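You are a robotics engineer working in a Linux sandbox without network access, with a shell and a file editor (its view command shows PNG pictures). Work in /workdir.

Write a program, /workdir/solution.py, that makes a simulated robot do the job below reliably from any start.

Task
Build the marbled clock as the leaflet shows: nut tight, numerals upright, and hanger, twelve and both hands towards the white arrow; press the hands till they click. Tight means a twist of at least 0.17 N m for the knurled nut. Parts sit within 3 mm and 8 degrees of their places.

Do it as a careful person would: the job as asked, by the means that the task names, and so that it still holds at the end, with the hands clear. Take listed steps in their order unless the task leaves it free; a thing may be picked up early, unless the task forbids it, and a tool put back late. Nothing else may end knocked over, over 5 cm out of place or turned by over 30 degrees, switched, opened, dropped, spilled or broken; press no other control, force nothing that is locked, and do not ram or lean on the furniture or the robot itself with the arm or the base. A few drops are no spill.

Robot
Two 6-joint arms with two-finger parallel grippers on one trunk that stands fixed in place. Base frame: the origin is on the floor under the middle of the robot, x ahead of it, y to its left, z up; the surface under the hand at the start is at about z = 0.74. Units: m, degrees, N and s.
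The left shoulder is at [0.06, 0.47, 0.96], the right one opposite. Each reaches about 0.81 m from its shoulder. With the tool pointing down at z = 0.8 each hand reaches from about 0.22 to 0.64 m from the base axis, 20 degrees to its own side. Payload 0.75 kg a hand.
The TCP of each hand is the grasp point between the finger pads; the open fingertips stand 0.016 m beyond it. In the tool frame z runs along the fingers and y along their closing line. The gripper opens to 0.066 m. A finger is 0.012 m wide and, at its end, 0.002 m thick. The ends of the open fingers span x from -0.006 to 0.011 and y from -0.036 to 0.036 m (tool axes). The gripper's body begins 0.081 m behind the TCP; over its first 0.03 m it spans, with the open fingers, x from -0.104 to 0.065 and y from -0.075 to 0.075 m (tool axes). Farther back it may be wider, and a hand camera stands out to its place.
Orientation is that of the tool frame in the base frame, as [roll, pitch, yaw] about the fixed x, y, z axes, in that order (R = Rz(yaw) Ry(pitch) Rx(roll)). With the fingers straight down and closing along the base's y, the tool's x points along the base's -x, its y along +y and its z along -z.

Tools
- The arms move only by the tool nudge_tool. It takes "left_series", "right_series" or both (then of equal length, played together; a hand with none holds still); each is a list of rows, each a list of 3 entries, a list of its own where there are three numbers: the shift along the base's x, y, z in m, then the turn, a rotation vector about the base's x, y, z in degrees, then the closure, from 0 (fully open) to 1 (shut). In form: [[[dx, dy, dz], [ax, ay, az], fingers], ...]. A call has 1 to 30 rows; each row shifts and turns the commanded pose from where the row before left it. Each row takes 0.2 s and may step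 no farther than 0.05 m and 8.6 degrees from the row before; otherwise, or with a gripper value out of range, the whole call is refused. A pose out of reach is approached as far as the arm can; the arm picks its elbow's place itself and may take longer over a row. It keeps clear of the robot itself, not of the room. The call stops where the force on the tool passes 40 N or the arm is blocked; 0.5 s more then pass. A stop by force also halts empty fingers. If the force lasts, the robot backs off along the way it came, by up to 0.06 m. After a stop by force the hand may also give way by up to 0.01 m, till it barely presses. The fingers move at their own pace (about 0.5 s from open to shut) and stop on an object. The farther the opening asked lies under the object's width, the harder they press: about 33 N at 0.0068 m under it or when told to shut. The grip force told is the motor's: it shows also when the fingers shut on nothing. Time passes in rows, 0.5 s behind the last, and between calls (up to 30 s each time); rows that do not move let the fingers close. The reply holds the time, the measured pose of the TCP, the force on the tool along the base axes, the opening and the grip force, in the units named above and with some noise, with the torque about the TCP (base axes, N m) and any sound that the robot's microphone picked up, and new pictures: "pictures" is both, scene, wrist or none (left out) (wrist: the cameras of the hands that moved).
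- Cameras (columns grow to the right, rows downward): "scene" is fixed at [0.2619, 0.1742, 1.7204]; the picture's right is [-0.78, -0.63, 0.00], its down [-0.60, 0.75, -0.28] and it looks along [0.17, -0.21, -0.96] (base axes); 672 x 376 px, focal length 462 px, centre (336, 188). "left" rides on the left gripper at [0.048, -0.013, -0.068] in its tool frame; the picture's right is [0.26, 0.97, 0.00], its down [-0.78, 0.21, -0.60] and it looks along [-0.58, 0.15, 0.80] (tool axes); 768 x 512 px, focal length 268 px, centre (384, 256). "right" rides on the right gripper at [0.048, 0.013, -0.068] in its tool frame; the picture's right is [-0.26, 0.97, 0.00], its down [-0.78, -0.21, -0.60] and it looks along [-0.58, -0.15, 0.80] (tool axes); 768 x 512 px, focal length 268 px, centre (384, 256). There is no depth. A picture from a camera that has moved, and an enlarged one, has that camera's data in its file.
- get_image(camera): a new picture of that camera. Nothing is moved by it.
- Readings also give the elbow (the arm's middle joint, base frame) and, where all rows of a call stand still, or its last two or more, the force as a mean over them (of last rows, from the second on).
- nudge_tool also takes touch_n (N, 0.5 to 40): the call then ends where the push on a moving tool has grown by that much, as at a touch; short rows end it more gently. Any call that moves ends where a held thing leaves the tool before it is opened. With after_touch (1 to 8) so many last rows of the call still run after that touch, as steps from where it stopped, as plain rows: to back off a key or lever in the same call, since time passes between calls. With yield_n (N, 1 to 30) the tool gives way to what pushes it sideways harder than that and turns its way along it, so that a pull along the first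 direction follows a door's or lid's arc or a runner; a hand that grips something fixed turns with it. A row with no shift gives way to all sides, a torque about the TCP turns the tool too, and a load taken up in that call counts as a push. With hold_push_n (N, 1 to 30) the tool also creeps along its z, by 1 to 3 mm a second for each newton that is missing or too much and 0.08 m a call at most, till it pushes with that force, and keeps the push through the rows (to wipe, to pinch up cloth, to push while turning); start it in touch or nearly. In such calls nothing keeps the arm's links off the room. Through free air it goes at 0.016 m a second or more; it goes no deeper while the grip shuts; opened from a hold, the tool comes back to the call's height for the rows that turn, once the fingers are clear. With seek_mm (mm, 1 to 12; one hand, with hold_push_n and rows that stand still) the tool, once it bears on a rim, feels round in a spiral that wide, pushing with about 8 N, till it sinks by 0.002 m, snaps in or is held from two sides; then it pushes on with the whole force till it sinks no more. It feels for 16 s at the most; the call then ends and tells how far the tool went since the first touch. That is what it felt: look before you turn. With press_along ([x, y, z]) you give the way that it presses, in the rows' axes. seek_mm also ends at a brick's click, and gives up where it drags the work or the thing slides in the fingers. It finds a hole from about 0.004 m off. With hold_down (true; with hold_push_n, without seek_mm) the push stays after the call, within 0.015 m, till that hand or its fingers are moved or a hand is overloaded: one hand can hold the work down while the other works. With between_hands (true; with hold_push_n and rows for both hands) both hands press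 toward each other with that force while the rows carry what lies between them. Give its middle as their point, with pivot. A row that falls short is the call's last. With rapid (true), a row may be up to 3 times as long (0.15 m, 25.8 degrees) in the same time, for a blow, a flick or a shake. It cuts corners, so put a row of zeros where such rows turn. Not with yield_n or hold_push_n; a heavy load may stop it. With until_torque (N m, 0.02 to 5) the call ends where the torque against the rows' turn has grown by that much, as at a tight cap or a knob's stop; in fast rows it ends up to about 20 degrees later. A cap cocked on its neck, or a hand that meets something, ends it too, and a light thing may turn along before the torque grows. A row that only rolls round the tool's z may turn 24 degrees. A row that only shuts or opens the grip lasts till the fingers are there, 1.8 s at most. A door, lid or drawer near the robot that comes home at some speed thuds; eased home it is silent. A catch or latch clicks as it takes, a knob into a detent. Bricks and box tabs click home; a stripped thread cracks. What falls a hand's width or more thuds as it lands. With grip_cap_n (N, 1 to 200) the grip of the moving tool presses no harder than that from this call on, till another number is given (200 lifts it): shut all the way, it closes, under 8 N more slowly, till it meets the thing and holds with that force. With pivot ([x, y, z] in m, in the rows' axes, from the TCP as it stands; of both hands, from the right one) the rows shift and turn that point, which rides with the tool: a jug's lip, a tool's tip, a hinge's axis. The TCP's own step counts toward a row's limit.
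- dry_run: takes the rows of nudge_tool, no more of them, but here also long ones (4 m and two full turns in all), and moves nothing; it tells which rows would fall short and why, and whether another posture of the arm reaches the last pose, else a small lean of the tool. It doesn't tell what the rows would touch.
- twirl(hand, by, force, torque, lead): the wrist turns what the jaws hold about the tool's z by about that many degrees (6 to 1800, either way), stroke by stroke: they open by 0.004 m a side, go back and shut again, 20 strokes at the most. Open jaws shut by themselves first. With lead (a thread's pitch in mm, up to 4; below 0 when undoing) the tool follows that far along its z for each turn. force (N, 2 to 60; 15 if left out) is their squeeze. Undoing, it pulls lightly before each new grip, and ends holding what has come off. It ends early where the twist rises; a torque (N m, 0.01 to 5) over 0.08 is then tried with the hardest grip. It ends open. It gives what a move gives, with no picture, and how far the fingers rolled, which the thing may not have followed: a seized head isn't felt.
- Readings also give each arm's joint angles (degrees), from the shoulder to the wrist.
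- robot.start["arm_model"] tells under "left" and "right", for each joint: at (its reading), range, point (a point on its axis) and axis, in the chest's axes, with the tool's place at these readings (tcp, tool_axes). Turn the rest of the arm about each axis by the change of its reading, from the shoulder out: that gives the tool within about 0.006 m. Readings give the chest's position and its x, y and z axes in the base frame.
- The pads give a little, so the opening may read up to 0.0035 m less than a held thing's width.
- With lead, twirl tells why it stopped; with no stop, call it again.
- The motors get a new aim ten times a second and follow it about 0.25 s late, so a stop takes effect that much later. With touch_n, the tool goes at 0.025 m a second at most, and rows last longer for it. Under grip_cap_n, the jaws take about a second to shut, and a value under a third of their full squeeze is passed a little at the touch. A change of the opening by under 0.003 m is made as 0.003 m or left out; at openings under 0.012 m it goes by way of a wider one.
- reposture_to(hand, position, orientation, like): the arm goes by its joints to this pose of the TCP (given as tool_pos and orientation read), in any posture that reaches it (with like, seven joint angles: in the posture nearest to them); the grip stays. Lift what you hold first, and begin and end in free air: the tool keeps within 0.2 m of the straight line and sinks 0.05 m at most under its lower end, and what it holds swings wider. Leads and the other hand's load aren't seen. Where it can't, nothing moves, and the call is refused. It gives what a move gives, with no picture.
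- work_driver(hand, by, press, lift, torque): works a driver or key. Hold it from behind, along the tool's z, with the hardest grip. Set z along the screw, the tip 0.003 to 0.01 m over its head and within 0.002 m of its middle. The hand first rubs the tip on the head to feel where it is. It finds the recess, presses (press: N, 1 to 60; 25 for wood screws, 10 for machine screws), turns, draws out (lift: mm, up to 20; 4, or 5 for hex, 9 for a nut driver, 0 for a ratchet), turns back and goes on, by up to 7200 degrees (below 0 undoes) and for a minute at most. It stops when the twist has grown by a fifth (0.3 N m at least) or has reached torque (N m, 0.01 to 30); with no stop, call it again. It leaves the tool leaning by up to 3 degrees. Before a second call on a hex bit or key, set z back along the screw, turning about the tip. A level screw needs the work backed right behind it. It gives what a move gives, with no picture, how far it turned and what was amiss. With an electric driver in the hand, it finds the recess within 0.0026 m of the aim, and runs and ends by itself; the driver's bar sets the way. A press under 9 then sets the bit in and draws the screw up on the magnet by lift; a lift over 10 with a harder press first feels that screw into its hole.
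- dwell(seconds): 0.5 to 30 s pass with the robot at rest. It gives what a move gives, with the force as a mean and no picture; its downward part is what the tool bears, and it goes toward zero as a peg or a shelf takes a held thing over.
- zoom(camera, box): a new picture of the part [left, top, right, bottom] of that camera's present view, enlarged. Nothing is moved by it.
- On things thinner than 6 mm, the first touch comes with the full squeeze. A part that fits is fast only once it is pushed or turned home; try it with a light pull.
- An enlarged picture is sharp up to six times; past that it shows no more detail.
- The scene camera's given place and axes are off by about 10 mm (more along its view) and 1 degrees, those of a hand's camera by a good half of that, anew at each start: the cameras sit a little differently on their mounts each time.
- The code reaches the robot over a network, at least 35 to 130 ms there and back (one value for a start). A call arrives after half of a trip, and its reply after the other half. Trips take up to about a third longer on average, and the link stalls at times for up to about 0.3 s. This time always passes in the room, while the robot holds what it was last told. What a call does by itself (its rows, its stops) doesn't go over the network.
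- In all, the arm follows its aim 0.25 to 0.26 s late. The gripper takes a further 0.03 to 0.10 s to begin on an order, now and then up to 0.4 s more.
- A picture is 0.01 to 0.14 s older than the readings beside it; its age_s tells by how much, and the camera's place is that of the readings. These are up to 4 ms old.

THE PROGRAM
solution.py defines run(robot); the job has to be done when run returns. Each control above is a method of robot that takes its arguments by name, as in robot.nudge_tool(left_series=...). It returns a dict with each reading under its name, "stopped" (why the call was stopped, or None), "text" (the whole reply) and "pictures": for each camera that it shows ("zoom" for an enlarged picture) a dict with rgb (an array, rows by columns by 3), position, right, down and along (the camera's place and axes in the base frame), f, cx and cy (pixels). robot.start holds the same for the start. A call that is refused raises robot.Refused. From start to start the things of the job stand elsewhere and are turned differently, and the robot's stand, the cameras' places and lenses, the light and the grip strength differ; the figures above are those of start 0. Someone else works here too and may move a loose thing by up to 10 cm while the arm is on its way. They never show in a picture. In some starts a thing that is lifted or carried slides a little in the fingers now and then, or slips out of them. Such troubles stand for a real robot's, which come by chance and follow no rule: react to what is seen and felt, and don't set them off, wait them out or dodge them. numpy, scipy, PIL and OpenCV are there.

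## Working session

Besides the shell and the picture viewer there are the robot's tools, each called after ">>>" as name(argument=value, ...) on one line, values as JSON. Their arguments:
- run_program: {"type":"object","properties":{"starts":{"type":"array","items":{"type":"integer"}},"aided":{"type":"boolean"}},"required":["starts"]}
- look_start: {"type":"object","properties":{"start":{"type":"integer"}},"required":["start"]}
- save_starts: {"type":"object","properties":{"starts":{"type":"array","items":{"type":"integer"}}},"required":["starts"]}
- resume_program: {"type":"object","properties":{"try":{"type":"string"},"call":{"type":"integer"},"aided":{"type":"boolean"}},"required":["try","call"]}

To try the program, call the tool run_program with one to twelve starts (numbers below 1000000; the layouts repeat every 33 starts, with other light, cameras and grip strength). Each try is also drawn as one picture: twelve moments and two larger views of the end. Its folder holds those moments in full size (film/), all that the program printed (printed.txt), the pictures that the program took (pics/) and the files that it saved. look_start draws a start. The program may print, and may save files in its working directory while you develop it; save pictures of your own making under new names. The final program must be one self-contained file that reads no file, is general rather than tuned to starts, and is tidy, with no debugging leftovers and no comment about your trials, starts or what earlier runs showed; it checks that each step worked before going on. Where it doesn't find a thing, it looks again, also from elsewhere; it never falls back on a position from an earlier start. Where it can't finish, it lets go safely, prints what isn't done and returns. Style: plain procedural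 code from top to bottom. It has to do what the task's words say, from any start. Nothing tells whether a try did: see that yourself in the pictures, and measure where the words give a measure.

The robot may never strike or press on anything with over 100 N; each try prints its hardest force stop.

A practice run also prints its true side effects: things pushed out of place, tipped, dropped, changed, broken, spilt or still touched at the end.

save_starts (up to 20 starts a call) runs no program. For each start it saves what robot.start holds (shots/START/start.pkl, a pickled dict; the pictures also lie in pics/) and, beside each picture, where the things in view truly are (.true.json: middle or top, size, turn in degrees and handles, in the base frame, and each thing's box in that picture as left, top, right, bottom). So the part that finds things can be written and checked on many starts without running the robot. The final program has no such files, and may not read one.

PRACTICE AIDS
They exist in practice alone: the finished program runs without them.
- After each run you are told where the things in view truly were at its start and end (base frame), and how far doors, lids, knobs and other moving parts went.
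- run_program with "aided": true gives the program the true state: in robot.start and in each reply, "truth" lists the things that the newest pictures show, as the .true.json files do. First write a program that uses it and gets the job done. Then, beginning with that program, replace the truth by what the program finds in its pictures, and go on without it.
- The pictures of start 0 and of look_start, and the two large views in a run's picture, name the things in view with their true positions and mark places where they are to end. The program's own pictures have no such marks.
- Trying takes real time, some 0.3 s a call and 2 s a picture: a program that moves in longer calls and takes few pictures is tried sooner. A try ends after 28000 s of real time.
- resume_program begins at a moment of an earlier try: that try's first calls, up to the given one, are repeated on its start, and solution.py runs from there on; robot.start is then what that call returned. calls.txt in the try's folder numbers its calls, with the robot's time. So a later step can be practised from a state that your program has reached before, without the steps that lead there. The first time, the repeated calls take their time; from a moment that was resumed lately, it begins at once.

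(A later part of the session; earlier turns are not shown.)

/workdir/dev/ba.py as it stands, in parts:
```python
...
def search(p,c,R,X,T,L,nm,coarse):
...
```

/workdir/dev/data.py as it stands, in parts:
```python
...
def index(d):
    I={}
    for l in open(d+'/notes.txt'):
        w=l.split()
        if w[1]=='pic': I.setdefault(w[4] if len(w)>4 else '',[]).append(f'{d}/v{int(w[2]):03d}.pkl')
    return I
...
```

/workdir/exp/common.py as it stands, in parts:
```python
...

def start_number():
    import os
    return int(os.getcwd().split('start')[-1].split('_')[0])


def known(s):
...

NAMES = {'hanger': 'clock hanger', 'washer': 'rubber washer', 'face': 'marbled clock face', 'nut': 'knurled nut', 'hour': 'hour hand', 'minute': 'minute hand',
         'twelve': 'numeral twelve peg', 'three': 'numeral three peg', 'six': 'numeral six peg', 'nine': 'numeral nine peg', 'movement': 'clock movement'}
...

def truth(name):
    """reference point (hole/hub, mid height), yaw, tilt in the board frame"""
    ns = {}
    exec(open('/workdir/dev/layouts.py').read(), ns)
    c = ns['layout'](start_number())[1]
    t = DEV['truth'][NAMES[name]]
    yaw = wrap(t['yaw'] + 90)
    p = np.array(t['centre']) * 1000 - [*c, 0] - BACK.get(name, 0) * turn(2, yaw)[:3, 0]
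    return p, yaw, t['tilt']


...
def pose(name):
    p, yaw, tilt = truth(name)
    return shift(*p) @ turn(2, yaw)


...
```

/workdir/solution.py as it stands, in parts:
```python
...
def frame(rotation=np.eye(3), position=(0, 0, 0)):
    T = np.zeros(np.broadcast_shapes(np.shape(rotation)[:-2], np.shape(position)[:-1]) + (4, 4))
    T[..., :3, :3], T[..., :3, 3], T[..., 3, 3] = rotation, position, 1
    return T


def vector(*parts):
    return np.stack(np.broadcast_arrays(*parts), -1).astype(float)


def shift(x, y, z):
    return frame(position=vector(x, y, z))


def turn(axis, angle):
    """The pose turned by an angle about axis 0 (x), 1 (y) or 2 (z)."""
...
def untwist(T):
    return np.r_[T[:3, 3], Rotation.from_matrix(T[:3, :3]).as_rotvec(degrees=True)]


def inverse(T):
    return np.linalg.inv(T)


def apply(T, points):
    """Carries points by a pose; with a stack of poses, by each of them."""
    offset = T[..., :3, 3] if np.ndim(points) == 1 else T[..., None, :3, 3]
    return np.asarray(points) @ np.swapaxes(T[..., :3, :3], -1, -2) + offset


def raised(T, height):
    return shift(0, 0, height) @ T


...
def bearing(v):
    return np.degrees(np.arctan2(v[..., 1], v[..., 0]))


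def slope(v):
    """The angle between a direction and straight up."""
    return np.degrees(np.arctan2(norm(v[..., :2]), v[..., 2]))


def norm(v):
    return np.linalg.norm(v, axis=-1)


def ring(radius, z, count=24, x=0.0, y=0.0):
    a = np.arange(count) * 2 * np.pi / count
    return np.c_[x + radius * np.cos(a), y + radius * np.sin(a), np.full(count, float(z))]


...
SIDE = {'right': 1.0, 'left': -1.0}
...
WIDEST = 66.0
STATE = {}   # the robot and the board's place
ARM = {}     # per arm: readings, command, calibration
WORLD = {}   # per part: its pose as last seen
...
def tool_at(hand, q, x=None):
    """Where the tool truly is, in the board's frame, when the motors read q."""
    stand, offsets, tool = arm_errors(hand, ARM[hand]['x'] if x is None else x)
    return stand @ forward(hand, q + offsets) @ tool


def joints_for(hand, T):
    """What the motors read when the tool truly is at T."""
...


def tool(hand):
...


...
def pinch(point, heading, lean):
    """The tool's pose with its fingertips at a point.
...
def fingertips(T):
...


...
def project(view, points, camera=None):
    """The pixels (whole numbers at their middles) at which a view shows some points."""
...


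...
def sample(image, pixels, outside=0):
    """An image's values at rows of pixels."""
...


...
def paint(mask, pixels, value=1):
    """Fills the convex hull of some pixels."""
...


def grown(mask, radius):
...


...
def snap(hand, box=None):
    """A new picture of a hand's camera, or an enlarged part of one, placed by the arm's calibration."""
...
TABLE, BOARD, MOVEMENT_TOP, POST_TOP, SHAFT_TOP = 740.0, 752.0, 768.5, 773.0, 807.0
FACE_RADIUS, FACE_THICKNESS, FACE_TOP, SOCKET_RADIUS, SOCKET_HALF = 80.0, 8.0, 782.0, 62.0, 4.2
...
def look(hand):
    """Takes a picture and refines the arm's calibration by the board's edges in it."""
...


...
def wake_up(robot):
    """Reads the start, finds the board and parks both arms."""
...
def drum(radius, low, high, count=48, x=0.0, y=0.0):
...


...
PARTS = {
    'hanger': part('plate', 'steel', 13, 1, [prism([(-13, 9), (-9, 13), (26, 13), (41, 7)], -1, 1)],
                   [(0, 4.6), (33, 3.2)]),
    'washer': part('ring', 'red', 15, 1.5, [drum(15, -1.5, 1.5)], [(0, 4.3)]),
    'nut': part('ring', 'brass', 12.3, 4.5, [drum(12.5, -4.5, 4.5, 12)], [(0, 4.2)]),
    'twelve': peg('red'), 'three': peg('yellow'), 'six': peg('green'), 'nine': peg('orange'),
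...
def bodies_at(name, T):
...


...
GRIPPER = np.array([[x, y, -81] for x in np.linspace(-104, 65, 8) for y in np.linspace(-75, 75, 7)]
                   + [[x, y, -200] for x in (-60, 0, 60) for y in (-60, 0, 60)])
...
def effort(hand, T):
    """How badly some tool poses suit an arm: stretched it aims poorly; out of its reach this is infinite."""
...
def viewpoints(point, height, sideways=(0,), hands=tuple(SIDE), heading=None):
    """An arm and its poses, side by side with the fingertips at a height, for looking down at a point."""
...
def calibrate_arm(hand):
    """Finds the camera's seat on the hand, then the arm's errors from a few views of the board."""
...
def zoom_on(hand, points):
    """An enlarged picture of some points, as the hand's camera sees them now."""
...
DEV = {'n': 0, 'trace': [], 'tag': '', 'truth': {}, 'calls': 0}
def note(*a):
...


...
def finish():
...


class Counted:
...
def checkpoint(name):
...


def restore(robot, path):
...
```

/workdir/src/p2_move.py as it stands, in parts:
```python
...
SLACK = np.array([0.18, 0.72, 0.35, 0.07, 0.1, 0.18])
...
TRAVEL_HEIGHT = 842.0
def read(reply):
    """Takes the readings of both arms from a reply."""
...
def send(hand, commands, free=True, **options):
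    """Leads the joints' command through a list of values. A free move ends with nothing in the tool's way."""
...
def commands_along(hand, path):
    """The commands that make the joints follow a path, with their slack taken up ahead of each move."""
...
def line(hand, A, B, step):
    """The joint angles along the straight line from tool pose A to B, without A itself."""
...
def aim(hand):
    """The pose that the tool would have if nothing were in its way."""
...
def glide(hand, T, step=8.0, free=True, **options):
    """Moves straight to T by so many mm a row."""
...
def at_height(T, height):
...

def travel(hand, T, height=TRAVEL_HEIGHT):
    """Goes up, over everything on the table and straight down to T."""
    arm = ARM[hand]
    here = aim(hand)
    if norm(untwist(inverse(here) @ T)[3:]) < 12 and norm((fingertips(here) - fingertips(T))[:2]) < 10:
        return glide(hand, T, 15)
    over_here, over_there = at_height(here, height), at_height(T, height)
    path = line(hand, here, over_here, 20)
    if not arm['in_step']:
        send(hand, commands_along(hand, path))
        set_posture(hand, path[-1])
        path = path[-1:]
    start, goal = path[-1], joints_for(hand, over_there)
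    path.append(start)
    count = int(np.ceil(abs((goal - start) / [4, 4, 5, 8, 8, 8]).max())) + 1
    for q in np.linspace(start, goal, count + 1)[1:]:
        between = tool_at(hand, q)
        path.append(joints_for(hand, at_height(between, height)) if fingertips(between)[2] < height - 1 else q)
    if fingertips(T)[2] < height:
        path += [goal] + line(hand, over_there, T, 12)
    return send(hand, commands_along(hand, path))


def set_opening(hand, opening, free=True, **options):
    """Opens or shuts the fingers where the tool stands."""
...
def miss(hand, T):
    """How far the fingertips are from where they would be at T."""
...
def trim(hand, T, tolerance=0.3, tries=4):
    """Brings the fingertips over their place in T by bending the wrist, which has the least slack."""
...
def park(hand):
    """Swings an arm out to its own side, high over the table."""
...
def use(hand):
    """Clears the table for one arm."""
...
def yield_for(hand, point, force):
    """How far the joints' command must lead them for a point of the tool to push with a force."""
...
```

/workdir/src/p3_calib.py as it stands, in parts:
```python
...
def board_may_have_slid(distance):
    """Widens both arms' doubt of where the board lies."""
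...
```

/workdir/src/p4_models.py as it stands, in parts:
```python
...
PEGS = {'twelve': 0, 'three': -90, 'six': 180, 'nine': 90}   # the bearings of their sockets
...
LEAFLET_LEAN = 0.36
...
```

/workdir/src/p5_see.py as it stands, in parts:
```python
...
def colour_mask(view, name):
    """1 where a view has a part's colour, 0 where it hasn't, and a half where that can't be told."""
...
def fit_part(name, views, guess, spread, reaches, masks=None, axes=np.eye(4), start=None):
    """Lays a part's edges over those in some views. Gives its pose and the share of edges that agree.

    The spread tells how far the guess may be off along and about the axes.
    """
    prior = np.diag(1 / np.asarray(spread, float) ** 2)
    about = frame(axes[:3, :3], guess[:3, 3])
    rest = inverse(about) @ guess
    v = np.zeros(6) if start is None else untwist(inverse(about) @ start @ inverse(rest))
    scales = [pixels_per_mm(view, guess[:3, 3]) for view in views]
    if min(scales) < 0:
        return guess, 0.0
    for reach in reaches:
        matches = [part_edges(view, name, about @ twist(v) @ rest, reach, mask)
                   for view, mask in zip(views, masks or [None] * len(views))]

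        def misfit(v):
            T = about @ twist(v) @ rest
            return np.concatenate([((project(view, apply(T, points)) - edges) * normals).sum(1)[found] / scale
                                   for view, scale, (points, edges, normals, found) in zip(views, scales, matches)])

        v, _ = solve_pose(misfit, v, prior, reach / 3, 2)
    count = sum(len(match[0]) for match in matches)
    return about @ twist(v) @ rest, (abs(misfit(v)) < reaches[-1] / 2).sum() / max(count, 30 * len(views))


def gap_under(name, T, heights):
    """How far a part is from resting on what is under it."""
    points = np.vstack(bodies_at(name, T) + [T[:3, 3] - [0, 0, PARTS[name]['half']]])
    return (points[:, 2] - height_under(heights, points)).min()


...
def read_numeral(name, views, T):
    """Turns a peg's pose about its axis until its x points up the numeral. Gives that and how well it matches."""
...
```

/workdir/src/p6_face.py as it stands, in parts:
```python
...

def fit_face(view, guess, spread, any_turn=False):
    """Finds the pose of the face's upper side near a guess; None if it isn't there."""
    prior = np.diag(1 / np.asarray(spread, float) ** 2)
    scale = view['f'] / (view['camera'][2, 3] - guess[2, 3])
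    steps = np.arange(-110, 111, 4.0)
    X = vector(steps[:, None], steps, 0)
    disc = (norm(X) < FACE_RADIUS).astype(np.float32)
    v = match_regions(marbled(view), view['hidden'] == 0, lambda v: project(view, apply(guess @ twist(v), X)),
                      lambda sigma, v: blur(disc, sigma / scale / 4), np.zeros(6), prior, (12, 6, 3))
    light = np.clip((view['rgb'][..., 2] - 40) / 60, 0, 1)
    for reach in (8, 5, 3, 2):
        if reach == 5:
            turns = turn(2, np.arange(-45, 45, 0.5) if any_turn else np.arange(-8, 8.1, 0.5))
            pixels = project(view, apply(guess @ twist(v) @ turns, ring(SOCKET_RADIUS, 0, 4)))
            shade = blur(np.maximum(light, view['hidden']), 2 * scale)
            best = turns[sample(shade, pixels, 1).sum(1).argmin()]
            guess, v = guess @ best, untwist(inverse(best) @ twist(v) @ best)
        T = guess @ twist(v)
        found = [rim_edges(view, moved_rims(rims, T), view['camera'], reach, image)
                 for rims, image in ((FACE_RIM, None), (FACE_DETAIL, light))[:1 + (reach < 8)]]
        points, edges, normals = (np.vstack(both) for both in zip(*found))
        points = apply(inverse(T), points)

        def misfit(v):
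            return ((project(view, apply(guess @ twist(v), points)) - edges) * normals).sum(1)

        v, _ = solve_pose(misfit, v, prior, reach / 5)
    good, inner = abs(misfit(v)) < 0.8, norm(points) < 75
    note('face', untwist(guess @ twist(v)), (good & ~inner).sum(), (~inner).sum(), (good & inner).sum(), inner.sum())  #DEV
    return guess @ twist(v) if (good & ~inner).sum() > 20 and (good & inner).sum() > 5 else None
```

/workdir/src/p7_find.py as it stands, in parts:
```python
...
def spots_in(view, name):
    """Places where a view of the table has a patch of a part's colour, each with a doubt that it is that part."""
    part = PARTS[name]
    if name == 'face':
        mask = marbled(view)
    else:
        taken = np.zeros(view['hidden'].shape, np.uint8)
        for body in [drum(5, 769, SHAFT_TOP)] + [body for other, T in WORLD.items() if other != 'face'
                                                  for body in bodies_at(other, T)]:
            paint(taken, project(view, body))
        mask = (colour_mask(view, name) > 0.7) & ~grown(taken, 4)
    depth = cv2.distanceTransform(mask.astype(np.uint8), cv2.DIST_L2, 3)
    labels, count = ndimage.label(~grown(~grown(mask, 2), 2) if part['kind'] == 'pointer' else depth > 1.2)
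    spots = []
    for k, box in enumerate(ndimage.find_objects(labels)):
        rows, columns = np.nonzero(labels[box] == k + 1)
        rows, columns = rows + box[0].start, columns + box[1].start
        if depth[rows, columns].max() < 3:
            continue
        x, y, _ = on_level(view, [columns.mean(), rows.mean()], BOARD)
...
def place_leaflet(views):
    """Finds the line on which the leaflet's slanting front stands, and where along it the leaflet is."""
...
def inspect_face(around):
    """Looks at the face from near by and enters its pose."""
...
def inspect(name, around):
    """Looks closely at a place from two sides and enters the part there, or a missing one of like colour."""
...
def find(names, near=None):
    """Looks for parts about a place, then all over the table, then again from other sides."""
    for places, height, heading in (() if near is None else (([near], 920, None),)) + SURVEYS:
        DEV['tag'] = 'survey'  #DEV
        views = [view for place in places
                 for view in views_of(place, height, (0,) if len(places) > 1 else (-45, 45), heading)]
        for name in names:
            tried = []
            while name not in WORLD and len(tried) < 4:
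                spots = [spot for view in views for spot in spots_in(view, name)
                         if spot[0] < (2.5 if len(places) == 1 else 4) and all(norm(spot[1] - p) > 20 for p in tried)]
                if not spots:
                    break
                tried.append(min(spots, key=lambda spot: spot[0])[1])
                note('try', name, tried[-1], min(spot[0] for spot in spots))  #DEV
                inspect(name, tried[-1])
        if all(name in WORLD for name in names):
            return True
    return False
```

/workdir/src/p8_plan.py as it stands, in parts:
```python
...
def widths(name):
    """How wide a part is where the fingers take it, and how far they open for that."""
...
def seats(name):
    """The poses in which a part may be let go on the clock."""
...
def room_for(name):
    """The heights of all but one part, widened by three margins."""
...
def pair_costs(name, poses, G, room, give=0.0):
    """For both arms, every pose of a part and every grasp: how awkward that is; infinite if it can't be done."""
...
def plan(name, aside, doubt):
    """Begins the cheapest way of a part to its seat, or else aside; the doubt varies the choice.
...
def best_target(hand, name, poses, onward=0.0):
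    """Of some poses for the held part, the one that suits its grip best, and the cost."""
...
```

```bash
cd /workdir && python3 - <<'E'
s=open('src/p6_face.py').read()
s=s.replace('''    prior = np.diag(1 / np.asarray(spread, float) ** 2)
    scale =''','''    view = dict(view, hidden=view['hidden'] | covered(view))
    prior = np.diag(1 / np.asarray(spread, float) ** 2)
    scale =''')
s=s.replace('''def fit_face(''','''def covered(view):
    """Where a view shows the shaft or a small part whose place is known."""
    poses = {name: T for name, T in WORLD.items() if name != 'face'}
    if view['held'] not in (None, 'face'):
        poses[view['held']] = tool(view['hand']) @ ARM[view['hand']]['grip']
    mask = np.zeros(view['hidden'].shape, np.uint8)
    for body in [body for name, T in poses.items() for body in bodies_at(name, T)] + [drum(4.5, 769, SHAFT_TOP)]:
        if body[:, 2].max() > FACE_TOP or not STATE['face_on']:
            paint(mask, project(view, body))
    return grown(mask, 4)


def fit_face(''')
s=s.replace("best = turns[sample(shade, pixels, 1).sum(1).argmin()]","best = turns[(sample(shade, pixels, 1).sum(1) + 0.3 * abs(turns[:, 1, 0])).argmin()]")
s=s.replace("(good & inner).sum() > 5 else None","(good & inner).sum() >= 6 * any_turn else None")
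open('src/p6_face.py','w').write(s)
s=open('src/p7_find.py').read()
a=s.index("        taken = np.zeros");b=s.index("    depth = cv2")
s=s[:a]+"        mask = (colour_mask(view, name) > 0.7) & ~covered(view)\n"+s[b:]
s=s.replace('''        for name in names:
            tried = []''','''        if not WORLD:
            place_leaflet(views)
        for name in names:
            tried = []''')
open('src/p7_find.py','w').write(s)
s=open('src/p5_see.py').read()
s=s.replace('''def gap_under(name, T, heights):
    """How far a part is from resting on what is under it."""
''','''def gap_under(name, T, heights):
    """How far a part is from resting on what is under it; on the clock that can't be told."""
    if norm(T[:2, 3]) < (FACE_RADIUS if STATE['face_on'] else 30):
        return 0.0
''')
open('src/p5_see.py','w').write(s)
s=open('src/p2_move.py').read()
s=s.replace('''        between = tool_at(hand, q)
        path.append(joints_for(hand, at_height(between, height)) if fingertips(between)[2] < height - 1 else q)
''','''        between = tool_at(hand, q)
        clear = off_leaflet(at_height(between, height - 1))
        path.append(q if np.allclose(clear, between) else joints_for(hand, clear))
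''').replace("        path += [goal] + line(hand, over_there, T, 12)","        path += [goal] + line(hand, over_there, T, 12)\n    else:\n        path[-1] = goal")
s=s.replace('''def travel(''','''def off_leaflet(T):
    """The tool's pose drawn back as far as the gripper needs to pass the leaflet."""
    foot, half = STATE['leaflet']
    x, y, z = apply(inverse(foot) @ T, GRIPPER).T
    return shift(-((x + 12 - LEAFLET_LEAN * z) * (abs(y) < half + 20) * (z < 280)).max(initial=0), 0, 0) @ T


def travel(''')
open('src/p2_move.py','w').write(s)
E
cat > src/p9a_handle.py <<'E'


# ---------------------------------------------------------------- taking and putting

# How far over its seat a part meets the opening that takes it, and the spacing of the places to try about that.
ENTRY = {'hanger': (38.5, 1.3), 'washer': (36.5, 1.3), 'face': (33.5, 1.3), 'nut': (20.0, 1.3), 'hour': (13.5, 0.8),
         'minute': (4.5, 0.5), **dict.fromkeys(PEGS, (7.0, 1.0))}
FINE = (1.5, 1.0, 0.7, 0.5)


def backed(T, distance):
    """The tool's pose drawn back, half upward and half along the fingers."""
    way = np.array([0, 0, 1]) - T[:3, 2]
    return shift(*way / norm(way) * distance) @ T


def settle(hand, T, tolerance=0.8):
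    """Goes to T in free air, and again while the readings show the fingertips off it."""
    for _ in range(4):
        glide(hand, T, 5)
        if norm(miss(hand, T)) < tolerance:
            break


def relax(hand):
    """Takes back what the command leads the joints by, so that the tool stops pushing."""
    arm = ARM[hand]
    send(hand, [arm['q'] + arm['lag']], False)
    arm['slack'] = np.clip(arm['command'] - arm['lag'] - arm['q'], -SLACK, SLACK)


def holding(hand):
    return ARM[hand]['opening'] > 4.5


def look_again(hand, name):
    """Finds a part from just over the place where it was seen. None if it no longer lies there."""
    view = look(hand)
    if name == 'face':
        return fit_face(view, WORLD[name], [3, 3, 1, 1, 1, 3])
    views, spread = [zoom_on(hand, np.vstack(bodies_at(name, WORLD[name])))], [3, 3, 1, 1.5, 1.5, 4]
    rough, outline_share = fit_part(name, views, WORLD[name], spread, (4, 2.5, 1.5), [colour_mask(views[0], name)])
    T, share = max((fit_part(name, views, WORLD[name], spread, FINE, start=start) for start in (rough, WORLD[name])),
                   key=lambda fit: fit[1])
    note('again', name, untwist(inverse(WORLD[name]) @ T), outline_share, share)  #DEV
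    return T if share + 0.5 * outline_share > 0.6 else None


def measure_held(hand):
    """Finds how the part sits between the fingers. Gives whether that could be seen."""
    arm = ARM[hand]
    name = arm['holds']
    DEV['tag'] = 'held_' + name  #DEV
    if name == 'face':
        T = fit_face(snap(hand), tool(hand) @ arm['grip'], [3, 3, 3, 4, 4, 3])
    else:
        views = [zoom_on(hand, apply(tool(hand) @ arm['grip'], 1.15 * np.vstack(PARTS[name]['bodies'])))]
        guess, closing = tool(hand) @ arm['grip'], tool(hand)[:3, 1]
        across = np.cross(closing, guess[:3, 2]) / norm(np.cross(closing, guess[:3, 2]))
        axes, spread = frame(np.c_[across, closing, np.cross(across, closing)]), [2.5, 0.5, 2.5, 1.5, 8, 10]
        rough, _ = fit_part(name, views, guess, spread, (5, 4, 2.5, 1.5), [colour_mask(views[0], name)], axes)
        T, share = max((fit_part(name, views, guess, spread, FINE, None, axes, start) for start in (rough, guess)),
                       key=lambda fit: fit[1])
        T, match = read_numeral(name, views, T) if name in PEGS else (T, 1.0)
        note('held', name, untwist(inverse(guess) @ T), 'outline', _, 'share', share, 'match', match, 'opening', arm['opening'])  #DEV
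        T = T if share > 0.4 and match > 0.9 else None
    if T is not None:
        arm['grip'] = inverse(tool(hand)) @ T
    return T is not None


def let_go(hand):
    """Opens the fingers, draws them off and gives where the part was."""
    arm = ARM[hand]
    place = (tool(hand) @ arm['grip'])[:3, 3]
    relax(hand)
    set_opening(hand, widths(arm['holds'])[1], False)
    way = raised if arm['holds'] == 'face' else backed
    arm['holds'] = None
    glide(hand, way(tool(hand), 10), 3, False)
    glide(hand, raised(aim(hand), 20))
    return place


def pick(hand, name, G):
    """Takes a part by a grasp and lifts it. Gives whether the fingers hold it."""
    arm = ARM[hand]
    use(hand)
    arm['asked'] = widths(name)[1]
    travel(hand, backed(WORLD[name] @ G, 28))
    DEV['tag'] = 'pick_' + name  #DEV
    P = look_again(hand, name)
    del WORLD[name]
    if P is None:
        return False
    T = P @ G
    settle(hand, backed(T, 14), 1.2)
    if name != 'face':
        settle(hand, backed(T, 5))
    glide(hand, raised(T, -1.0 * (name == 'face')), 2, False)
    grip = inverse(tool(hand)) @ P
    arm.update(holds=name, grip=frame(inverse(G)[:3, :3], [grip[0, 3], inverse(G)[1, 3], grip[2, 3]]))
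    m = miss(hand, T)  #DEV
    set_opening(hand, 0, False, grip_cap_n=10 if name == 'washer' else 200)
    note('picked', name, 'miss', m, 'opening', arm['opening'], 'q', arm['q'])  #DEV
    if holding(hand):
        glide(hand, raised(aim(hand), 8), 2, False)
        glide(hand, raised(aim(hand), 24), 5)
    if not holding(hand):
        let_go(hand)
    return arm['holds'] is not None


def carry(hand, pose):
    """Brings the held part to a pose in free air. Gives whether it is still held there."""
    arm = ARM[hand]
    height = TRAVEL_HEIGHT + 30 * (PARTS[arm['holds']]['kind'] == 'pointer')
    for _ in range(3):
        if not travel(hand, pose @ inverse(arm['grip']), height)['stopped'] or not holding(hand):
            break
    return holding(hand)


def set_down(hand, pose, measured):
    """Lowers the held part till it touches the board at a pose."""
    arm = ARM[hand]
    if not carry(hand, raised(pose, 22)):
        return
    look(hand)
    if measured:
        measure_held(hand)
    T = pose @ inverse(arm['grip'])
    settle(hand, raised(T, 6), 1.5)
    glide(hand, raised(T, -1.5), 2, False)


def lower(hand, seat, entry, pitch):
    """Lowers the held part to its seat; where it is held up, it tries the places round about. Gives whether it got there."""
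    height = entry
    for k in range(10):
        aside = turn(2, 137.5 * k)[:3, 0] * pitch * np.sqrt(k)
        T = shift(*aside) @ seat @ turn(2, 3 * np.sin(2.1 * k)) @ inverse(ARM[hand]['grip'])
        if height > entry - 1.5:
            settle(hand, raised(T, entry + 3))
            trim(hand, raised(T, entry + 3), 0.5 * pitch)
        else:
            glide(hand, raised(T, height + 2.5), 2, False)
        wanted = height
        while height < wanted + 2.5 and wanted > -3:
            wanted = max(height - 7, -3)
            glide(hand, raised(T, wanted), 2, False)
            height = -miss(hand, T)[2]
            note('lower', k, 'wanted', wanted, 'height', height, 'off', aside[:2] - miss(hand, T)[:2], 'F', ARM[hand]['force'])  #DEV
            if not holding(hand):
                return False
        if height < 2.2:
            return True
        if k % 3 == 2 and height > entry - 1.5:
            glide(hand, raised(T, entry + 3), 3, False)
            measure_held(hand)
    return False


def follow_face(view):
    """Refits the face on the clock. Gives how far above its true height it appears."""
    T = fit_face(view, WORLD['face'], [1.5, 1.5, 1, 0.3, 0.3, 3])
    if T is None:
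        return 0.0
    WORLD['face'] = shift(*T[:2, 3], FACE_TOP) @ turn(2, bearing(T[:3, 0]))
    return T[2, 3] - FACE_TOP


def put_on(hand, name, seat):
    """Brings the held part on to its seat on the clock. Gives False if it must be taken anew for that."""
    arm = ARM[hand]
    entry, pitch = ENTRY[name]
    ahead = (seat @ inverse(arm['grip']))[:2, 0]
    if not carry(hand, shift(*ahead * -22 * (name in PEGS), entry + 10) @ seat):
        return True
    DEV['tag'] = 'over_' + name  #DEV
    view = look(hand)
    offset = follow_face(view) if STATE['face_on'] else 0.0
    if not measure_held(hand):
        return not holding(hand)
    seat, cost = best_target(hand, name, seats(name), abs(seats(name) - seat)[:, :3, :3].max((1, 2)) * 10)
    if not np.isfinite(cost):
        return False
    if lower(hand, raised(seat, offset), entry, pitch) and PARTS[name]['kind'] == 'pointer':
        checkpoint(name + '_on')  #DEV
        press(hand)
    board_may_have_slid(1.0)
    return True


def move(name, aside, doubt):
    """Takes a part and puts it on its seat, or down again where it can be taken better. Gives where it was let go."""
    place = apply(WORLD[name], PARTS[name]['core'])
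    hand, G, true, S, onward = plan(name, aside, doubt)
    if hand is None or not pick(hand, name, G):
        WORLD.pop(name, None)
        return place
    measured = true and measure_held(hand)
    seat, direct = best_target(hand, name, seats(name))
    stage, staged = best_target(hand, name, S, onward)
    note('targets', name, 'direct', direct, 'staged', staged, measured)  #DEV
    if aside or not measured or direct > staged or not put_on(hand, name, seat):
        stage, staged = best_target(hand, name, S, onward)
        set_down(hand, stage if np.isfinite(staged) else shift(*place) @ tool(hand) @ ARM[hand]['grip'], measured)
    return let_go(hand)
E
cat > src/p9b_job.py <<'E'


# ---------------------------------------------------------------- the nut and the hands

def swing_for_nut():
    """The arm, and its grasps from the start to the end of the widest easy stroke about the shaft."""
    headings, leans = np.arange(0, -540, -15.0), np.array([-35, -25, -15, 0, 15, 25, 35])
    rise = 5 * np.sin(np.radians(leans))
    G = pinch(vector(rise, 0, abs(rise) - 1.7), 0, leans)
    poses = shift(*WORLD['face'][:2, 3], NUT_SEATED) @ turn(2, headings)
    possible = np.isfinite(pair_costs('nut', poses, G, room_for('nut')))
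    choices = []
    for hand, clear in zip(SIDE, possible):
        cost = np.where(clear, effort(hand, poses[:, None] @ G), np.inf)
        cost[1:] += np.where(abs(np.diff(joints_for(hand, poses[:, None] @ G), axis=0)).max(-1) < 45, 0, np.inf)
        choices += [(cost[k:k + steps + 1, j].max() + 24 / steps + abs(leans[j]) / 30, hand, headings[k], steps, j)
                    for k in range(24) for steps in (3, 4, 6, 8, 10) for j in range(len(leans))]
    cost, hand, heading, steps, j = min(choices)
    note('swing', cost, hand, heading, steps, leans[j])  #DEV
    return hand, turn(2, heading) @ G[j], 15 * steps


def swing(hand, G, start, end, free):
    """Turns the tool clockwise about the shaft. Gives the twist that resists at the end."""
    angles = np.linspace(start, end, int(abs(end - start) / 8) + 2)[1:]
    path = joints_for(hand, shift(*WORLD['face'][:2, 3], NUT_SEATED) @ turn(2, -angles) @ G)
    reply = send(hand, commands_along(hand, path), free)
    axis = ARM[hand]['read'][:3, 2]
    return np.dot(reply[hand + '_torque'], axis) / axis[2]


def tighten_nut():
    """Screws the nut down stroke by stroke till its twist has risen twice to TIGHT. Gives whether it has."""
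    hand, G, sweep = swing_for_nut()
    arm = ARM[hand]
    use(hand)
    arm['asked'] = widths('nut')[1]
    travel(hand, raised(shift(*WORLD['face'][:2, 3], NUT_SEATED) @ G, 30))
    DEV['tag'] = 'screw'  #DEV
    G = raised(G, follow_face(look(hand)))
    idle, turned, risen = [], 0, 0
    while risen < 2 and turned < 8 * 360:
        grasp = raised(G, max(0, 3 - turned / 500))
        settle(hand, shift(*WORLD['face'][:2, 3], NUT_SEATED) @ grasp, 1.0)
        set_opening(hand, 0, False, grip_cap_n=200)
        if not 19 < arm['opening'] < 27:
            break
        angles, twists, rise = [0], [], 0
        while angles[-1] < sweep and rise < TIGHT:
            angles.append(min(angles[-1] + (5 if rise > 0.08 or risen else 15), sweep))
            twists.append(swing(hand, grasp, angles[-2], angles[-1], False))
            rise = twists[-1] - (np.median([np.interp(angles[-1], *stroke) for stroke in idle[-5:]]) if idle else 0.25)
        note('stroke', turned, 'twists', np.array(twists), 'rise', rise, 'tips', fingertips(tool(hand)), 'opening', arm['opening'])  #DEV
        risen = risen + 1 if rise >= TIGHT else 0
        if not risen:
            idle.append((angles[1:], twists))
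        turned += angles[-1]
        relax(hand)
        set_opening(hand, widths('nut')[1], False)
        swing(hand, grasp, angles[-1], 0, True)
        if DEV.get('watch'): zoom_on(hand, ring(30, 786)); note('truth', *[(truth(n)[0].round(), truth(n)[1]) for n in ('nut', 'face', 'movement', 'hanger')])  #DEV
    set_opening(hand, widths('nut')[1], False)
    glide(hand, raised(aim(hand), 30))
    board_may_have_slid(2.0)
    return risen == 2


def press(hand):
    """Presses the held hand down its shaft, harder and harder, till it clicks."""
    arm = ARM[hand]
    name = arm['holds']
    for force in (5, 9, 13, 17, 22, 27, 33):
        reply = send(hand, [arm['q'] + arm['lag'] + yield_for(hand, arm['grip'][:3, 3], np.array([0, 0, -force]))], False)
        note('press', force, (tool(hand) @ arm['grip'])[:3, 3], arm['force'])  #DEV
        if 'click' in reply['text']:
            STATE['clicked'].add(name)
        if name in STATE['clicked'] or reply['stopped'] or not holding(hand):
            break


# ---------------------------------------------------------------- the job

NUT_SEATED, TIGHT = 786.5, 0.25
PART_NAMES = ('face', 'hanger', 'washer', 'twelve', 'six', 'three', 'nine', 'nut', 'minute', 'hour')


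def seated(name):
    """Whether a part was last seen on its seat."""
    seat, T = seats(name)[0], WORLD[name]
    offset = T[:3, 3] - seat[:3, 3]
    if PARTS[name]['kind'] == 'ring':
        return norm(offset[:2]) < 2.5 and offset[2] < 3 and abs(slope(T[:3, 2]) - 90) > 83
    return norm(offset[:2]) < 2.5 and abs(offset[2]) < 3 and norm(untwist(inverse(seat) @ T)[3:]) < 6


def check_seat(name):
    """Looks at a part's seat from two sides and enters the part if it is found there."""
    DEV['tag'] = 'check_' + name  #DEV
    if name == 'face':
        return inspect_face(np.array([0, 0, FACE_TOP]))
    seat = seats(name)[0]
    hand, poses = viewpoints(seat[:3, 3], 855, (-45, 45))
    use(hand)
    ARM[hand]['asked'] = WIDEST
    views, offsets = [], []
    for T in poses:
        travel(hand, T)
        view = look(hand)
        offsets.append(follow_face(view) if STATE['face_on'] else 0.0)
        views.append(zoom_on(hand, apply(seat, 1.3 * np.vstack(PARTS[name]['bodies']))))
    seat = seats(name)[0]
    yaws = (0, -7, 7) if PARTS[name]['kind'] in ('plate', 'pointer') else (0,)
    T, share = max((fit_part(name, views, raised(seat, z) @ turn(2, yaw), [1.5, 1.5, 2, 2, 2, 6], (2.5,) + FINE)
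                    for z in (0, 3, 6, -3) for yaw in yaws), key=lambda fit: fit[1])
    T, match = read_numeral(name, views, T) if name in PEGS else (T, 1.0)
    note('check', name, untwist(inverse(seat) @ T), 'share', share, 'match', match, 'offsets', np.array(offsets))  #DEV
    if share > 0.4 and match > 0.85:
        WORLD[name] = raised(T, -np.mean(offsets))


def bring(name, done, aside=False):
    """Moves a part, finding it anew each time, until it lies as wanted. Gives whether it does."""
    place = None
    for attempt in range(9):
        if name not in WORLD and not find([name], place):
            return False
        if done(name):
            return True
        if attempt == 8:
            return False
        place = move(name, aside, attempt / 2)
        if norm((place - seats(name)[0][:3, 3])[:2]) < 8:
            check_seat(name)
        if name not in WORLD:
            inspect(name, place)


def out_of_the_way(name):
    """Whether a loose part can still be taken once the face is on."""
    return norm(WORLD[name][:2, 3]) > 112 and norm(np.vstack(bodies_at(name, WORLD[name]))[:, :2]).min() > 88


def fit_face_on():
    """Clears the loose parts from where the face will be and puts it on."""
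    for name in PART_NAMES[3:]:
        if not bring(name, out_of_the_way, aside=True):
            return False
    if not bring('face', seated):
        return False
    WORLD['face'] = shift(*WORLD['face'][:2, 3], FACE_TOP) @ turn(2, bearing(WORLD['face'][:3, 0]))
    STATE['face_on'] = True
    return True


def fit_nut():
    if not bring('nut', seated) or not tighten_nut():
        return False
    check_seat('nut')
    return True


STEPS = (('hanger', lambda: bring('hanger', seated)), ('washer', lambda: bring('washer', seated)), ('face', fit_face_on),
         ('nut', lambda: bring('nut', seated)), ('tight', fit_nut),
         *((name, lambda name=name: bring(name, seated)) for name in (*PEGS, 'hour', 'minute')))
E
cat > exp/full.py <<'E'


def run(robot):
    steps = list(STEPS)
    if RESUME:
        restore(robot, RESUME)
        steps = steps[[s[0] for s in steps].index(RESUME.split('cp_')[1][:-4]) + 1:] if 'cp_found' not in RESUME else steps
    else:
        wake_up(Counted(robot))
        STATE['clicked'] = set()
        DEV['tag'] = 'boot'
        for hand in ('left', 'right'):
            note('arm', hand, calibrate_arm(hand))
        note('found', find(PART_NAMES))
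        checkpoint('found')
    DEV['watch'] = WATCH
    for name, step in steps:
        ok = step()
        note('STEP', name, ok)
        if not ok:
            print('failed', name)
            break
        checkpoint(name)
        if name == UNTIL:
            break
    for hand in SIDE:
        park(hand)
    finish()
E
cat > go.sh <<'E'
#!/bin/bash
# go.sh [resume checkpoint] [until] [watch]
cd /workdir; printf "\nRESUME, UNTIL, WATCH = '%s', '%s', %s\n" "$1" "$2" "${3:-False}" > /tmp/cfg.py
./build.sh "exp/common.py /tmp/cfg.py exp/full.py"
E
chmod +x go.sh
python3 - <<'E'
import re
s=open('/workdir/exp/common.py').read()
keep=['start_number','truth','centre']
out='\n\n'+s[s.index('NAMES = {'):s.index('def truth')]
for k in keep:
    m=re.search(r'^def %s\(.*?(?=^def |^NAMES|\Z)'%k,s,re.S|re.M);out+=m.group(0).rstrip()+'\n\n\n'
open('/workdir/exp/common_old.py','w').write(s);open('/workdir/exp/common.py','w').write(out)
E
cp -r src src_ctx5; ./go.sh "" "" True; grep -n '^def ' solution.py | awk '{print $2}' | cut -d'(' -f1 | sort | uniq -d
```

```text
(no output)
```

>>> run_program(starts=[3,12], aided=true)

```text
start 3: the program ran to its end; ended at 1971 s after 1490 calls; force stops 0; side effects: none; picture: runs/027_start3/film.png
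truly, at the start (base frame, m): clock hanger middle [0.555, -0.085, 0.761], turned -90.0 degrees; rubber washer middle [0.555, -0.15, 0.761], turned 90.0 degrees; marbled clock face middle [0.45, 0.255, 0.786], turned -65.0 degrees; numeral twelve peg middle [0.563, 0.052, 0.76], turned 19.0 degrees; numeral three peg middle [0.564, 0.126, 0.76], turned 31.0 degrees; numeral six peg middle [0.594, -0.026, 0.76], turned -48.0 degrees; numeral nine peg middle [0.502, -0.158, 0.76], turned 88.0 degrees; knurled nut middle [0.363, 0.023, 0.756], turned 11.0 degrees; hour hand middle [0.305, -0.003, 0.756], turned 176.0 degrees; minute hand middle [0.308, 0.08, 0.757], turned -129.0 degrees; clock movement middle [0.45, 0.05, 0.78], turned -90.0 degrees; thin pin middle [0.336, 0.435, 0.774], turned 90.0 degrees; green lesson board middle [0.45, 0.05, 0.761], turned -90.0 degrees; thick pin middle [0.374, 0.435, 0.774], turned 90.0 degrees; thick pin middle [0.415, 0.436, 0.774], turned 90.0 degrees; folded paint shirt middle [0.43, -0.385, 0.771], turned -89.0 degrees
truly, at the end (base frame, m): marbled clock face middle [0.451, 0.049, 0.778], turned -92.0 degrees; numeral twelve peg middle [0.513, 0.046, 0.783], turned -92.0 degrees; numeral three peg middle [0.448, -0.013, 0.783], turned -93.0 degrees; numeral six peg middle [0.389, 0.052, 0.783], turned -92.0 degrees; numeral nine peg middle [0.454, 0.111, 0.783], turned -92.0 degrees; knurled nut middle [0.45, 0.05, 0.786], turned 74.0 degrees; hour hand middle [0.306, -0.003, 0.756], turned 176.0 degrees; minute hand middle [0.309, 0.079, 0.757], turned -129.0 degrees; thin pin middle [0.416, 0.475, 0.774], turned 90.0 degrees; thin pin middle [0.455, 0.476, 0.774], turned 90.0 degrees; thick pin middle [0.335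, 0.474, 0.774], turned 90.0 degrees; thin pin middle [0.336, 0.435, 0.774], turned 90.0 degrees; thick pin middle [0.374, 0.435, 0.774], turned 90.0 degrees; thick pin middle [0.415, 0.436, 0.774], turned 90.0 degrees; guide peg middle [0.374, 0.475, 0.765], turned 90.0 degrees; pin block middle [0.395, 0.455, 0.753], turned -90.0 degrees
failed nine

start 12: the program ran to its end; ended at 1482 s after 1126 calls; force stops 0; side effects: none; picture: runs/027_start12/film.png
truly, at the start (base frame, m): clock hanger middle [0.555, -0.135, 0.761], turned -90.0 degrees; rubber washer middle [0.555, -0.2, 0.761], turned 90.0 degrees; marbled clock face middle [0.45, 0.205, 0.786], turned -65.0 degrees; numeral twelve peg middle [0.607, -0.205, 0.76], turned -166.0 degrees; numeral three peg middle [0.431, -0.236, 0.76], turned -59.0 degrees; numeral six peg middle [0.351, -0.062, 0.76], turned -75.0 degrees; numeral nine peg middle [0.315, 0.062, 0.76], turned -50.0 degrees; knurled nut middle [0.507, -0.282, 0.756], turned 81.0 degrees; hour hand middle [0.338, 0.136, 0.756], turned 113.0 degrees; minute hand middle [0.361, -0.219, 0.757], turned 102.0 degrees; clock movement middle [0.45, 0.0, 0.78], turned -90.0 degrees; green lesson board middle [0.45, 0.0, 0.761], turned -90.0 degrees; thin pin middle [0.336, 0.385, 0.774], turned 90.0 degrees; thick pin middle [0.374, 0.386, 0.774], turned 90.0 degrees; thick pin middle [0.415, 0.386, 0.774], turned 90.0 degrees; thick pin middle [0.335, 0.424, 0.774], turned 90.0 degrees
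truly, at the end (base frame, m): marbled clock face middle [0.451, 0.001, 0.778], turned -91.0 degrees; numeral twelve peg middle [0.512, 0.0, 0.783], turned -91.0 degrees; numeral six peg middle [0.389, 0.002, 0.783], turned -92.0 degrees; numeral nine peg middle [0.451, 0.063, 0.783], turned -89.0 degrees; knurled nut middle [0.45, 0.0, 0.786], turned 132.0 degrees; hour hand middle [0.338, 0.136, 0.756], turned 113.0 degrees; minute hand middle [0.361, -0.219, 0.757], turned 102.0 degrees; thin pin middle [0.416, 0.425, 0.774], turned 90.0 degrees; thin pin middle [0.455, 0.426, 0.774], turned 90.0 degrees; thick pin middle [0.335, 0.424, 0.774], turned 90.0 degrees; guide peg middle [0.374, 0.425, 0.765], turned 90.0 degrees; thin pin middle [0.336, 0.385, 0.774], turned 90.0 degrees; thick pin middle [0.374, 0.386, 0.774], turned 90.0 degrees; thick pin middle [0.415, 0.386, 0.774], turned 90.0 degrees; folded paint shirt middle [0.43, -0.435, 0.771], turned -89.0 degrees; pin block middle [0.395, 0.405, 0.753], turned -90.0 degrees
failed nine
```

```bash
cd /workdir
cat > dev/n.sh <<'E'
#!/bin/bash
# n.sh run pattern [width]
grep -E "$2" /workdir/runs/$1/notes.txt | sed 's/array//g; s/np.float64//g; s/  */ /g; s/\[ /[/g' | cut -c1-${3:-170}
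E
chmod +x dev/n.sh; dev/n.sh 027_start12 'STEP|again|picked|held|check|REPLY|BEHIND|targets' 140 | awk 'NR<=62'
```

```text
 192.4 again hanger [-0.06 0.34 -0.47 -1.35 0.61 -0.09] 0.96 0.98
 199.9 picked hanger miss [-0.39 -0.48 -1.39] opening 24.8 q [41.89 49.84 70.81 -27.56 43.68 -119.64]
 203.0 pic 52 right held_hanger
 203.0 held hanger [-0.29 0.17 0.68 -0.59 0.49 -0.17] outline 0.75 share 0.96 match 1.0 opening 24.8
 203.0 targets hanger direct 0.46 staged 6.59 True
 206.7 pic 54 right held_hanger
 206.7 held hanger [0. 0.04 -0.17 -0.17 -0.33 -0.07] outline 0.71 share 0.95 match 1.0 opening 24.8
 228.0 pic 55 right check_hanger
 228.0 pic 56 right check_hanger
 230.4 pic 57 right check_hanger
 230.4 pic 58 right check_hanger
 230.4 check hanger [0.65 -0.89 1.74 -1.26 2.46 4.21] share 0.65 match 1.0 offsets [0. 0.]
 230.4 STEP hanger True
 237.2 again washer [0.07 0.01 0.36 0.16 0.07 0.63] 1.0 1.0
 245.8 picked washer miss [0.52 1.06 0.77] opening 27.4 q [33.73 42.29 86.44 -23.94 29.65 -135.22]
 249.1 pic 61 right held_washer
 249.1 held washer [-1.96 0.07 -1.68 -1.87 2.8 1.88] outline 1.0 share 0.79 match 1.0 opening 27.4
 249.1 targets washer direct 0.11 staged 66.11 True
 253.5 pic 63 right held_washer
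 253.5 held washer [-0. 0.05 -0.04 -0.94 -0.43 -2.58] outline 1.0 share 0.85 match 1.0 opening 27.4
 297.8 pic 64 right check_washer
 297.8 pic 65 right check_washer
 300.2 pic 66 right check_washer
 300.2 pic 67 right check_washer
 300.2 check washer [0.16 -0.46 0.89 -0.13 0.68 1.93] share 0.85 match 1.0 offsets [0. 0.]
 300.2 STEP washer True
 318.5 picked face miss [-0.04 -0.46 1.27] opening 12.8 q [45.85 24.65 120.26 -60.55 37.57 -59.21]
 321.6 pic 69 left held_face
 321.6 targets face direct 0.24 staged inf True
 325.4 pic 71 left held_face
 341.6 pic 72 left check_face
 341.6 STEP face True
 355.5 again nut [0.1 0.12 0.34 1.65 -0.09 0.09] 1.0 0.95
 363.9 picked nut miss [1.61 0.24 -0.19] opening 22.3 q [33.36 36.2 100.18 -39.3 35.96 -85.76]
 366.9 pic 75 right held_nut
 366.9 held nut [-0.16 0.26 0.42 0.37 0.87 0.69] outline 1.0 share 0.88 match 1.0 opening 22.3
 366.9 targets nut direct 0.04 staged 6.09 True
 371.8 pic 77 right held_nut
 371.8 held nut [-0.01 0.01 -0.01 -0.05 -0.2 -0.25] outline 0.57 share 0.84 match 1.0 opening 22.3
 393.6 pic 78 right check_nut
 393.6 pic 79 right check_nut
 396.1 pic 80 right check_nut
 396.1 pic 81 right check_nut
 396.1 check nut [-0.45 0.53 0.63 -0. 0.32 -9.31] share 0.94 match 1.0 offsets [-0.47 -0.26]
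 396.1 STEP nut True
 754.5 pic 103 right check_nut
 754.5 pic 104 right check_nut
 756.8 pic 105 right check_nut
 756.8 pic 106 right check_nut
 756.8 check nut [-0.77 -0.34 -5.16 -0.36 -0.26 8.01] share 0.83 match 1.0 offsets [-0.15 -0.31]
 756.8 STEP tight True
 762.4 again twelve [0.13 -0.34 0.36 0.35 0.18 -0.15] 1.0 0.89
 771.5 picked twelve miss [0.11 -0.33 -0.41] opening 19.4 q [34.51 48.66 77.3 -44.8 32.44 -104.82]
 774.6 pic 109 right held_twelve
 774.6 held twelve [-0.07 -0.21 0.85 1.01 0.08 -0.17] outline 0.97 share 0.82 match 0.93 opening 19.4
 774.6 targets twelve direct 0.27 staged 6.73 True
 792.5 pic 111 right held_twelve
 792.5 held twelve [-0.01 -0. 0.13 -0.07 0.25 0.33] outline 1.0 share 0.89 match 0.99 opening 19.4
 807.3 pic 112 right check_twelve
 807.3 pic 113 right check_twelve
 809.8 pic 114 right check_twelve
 809.8 pic 115 right check_twelve
```

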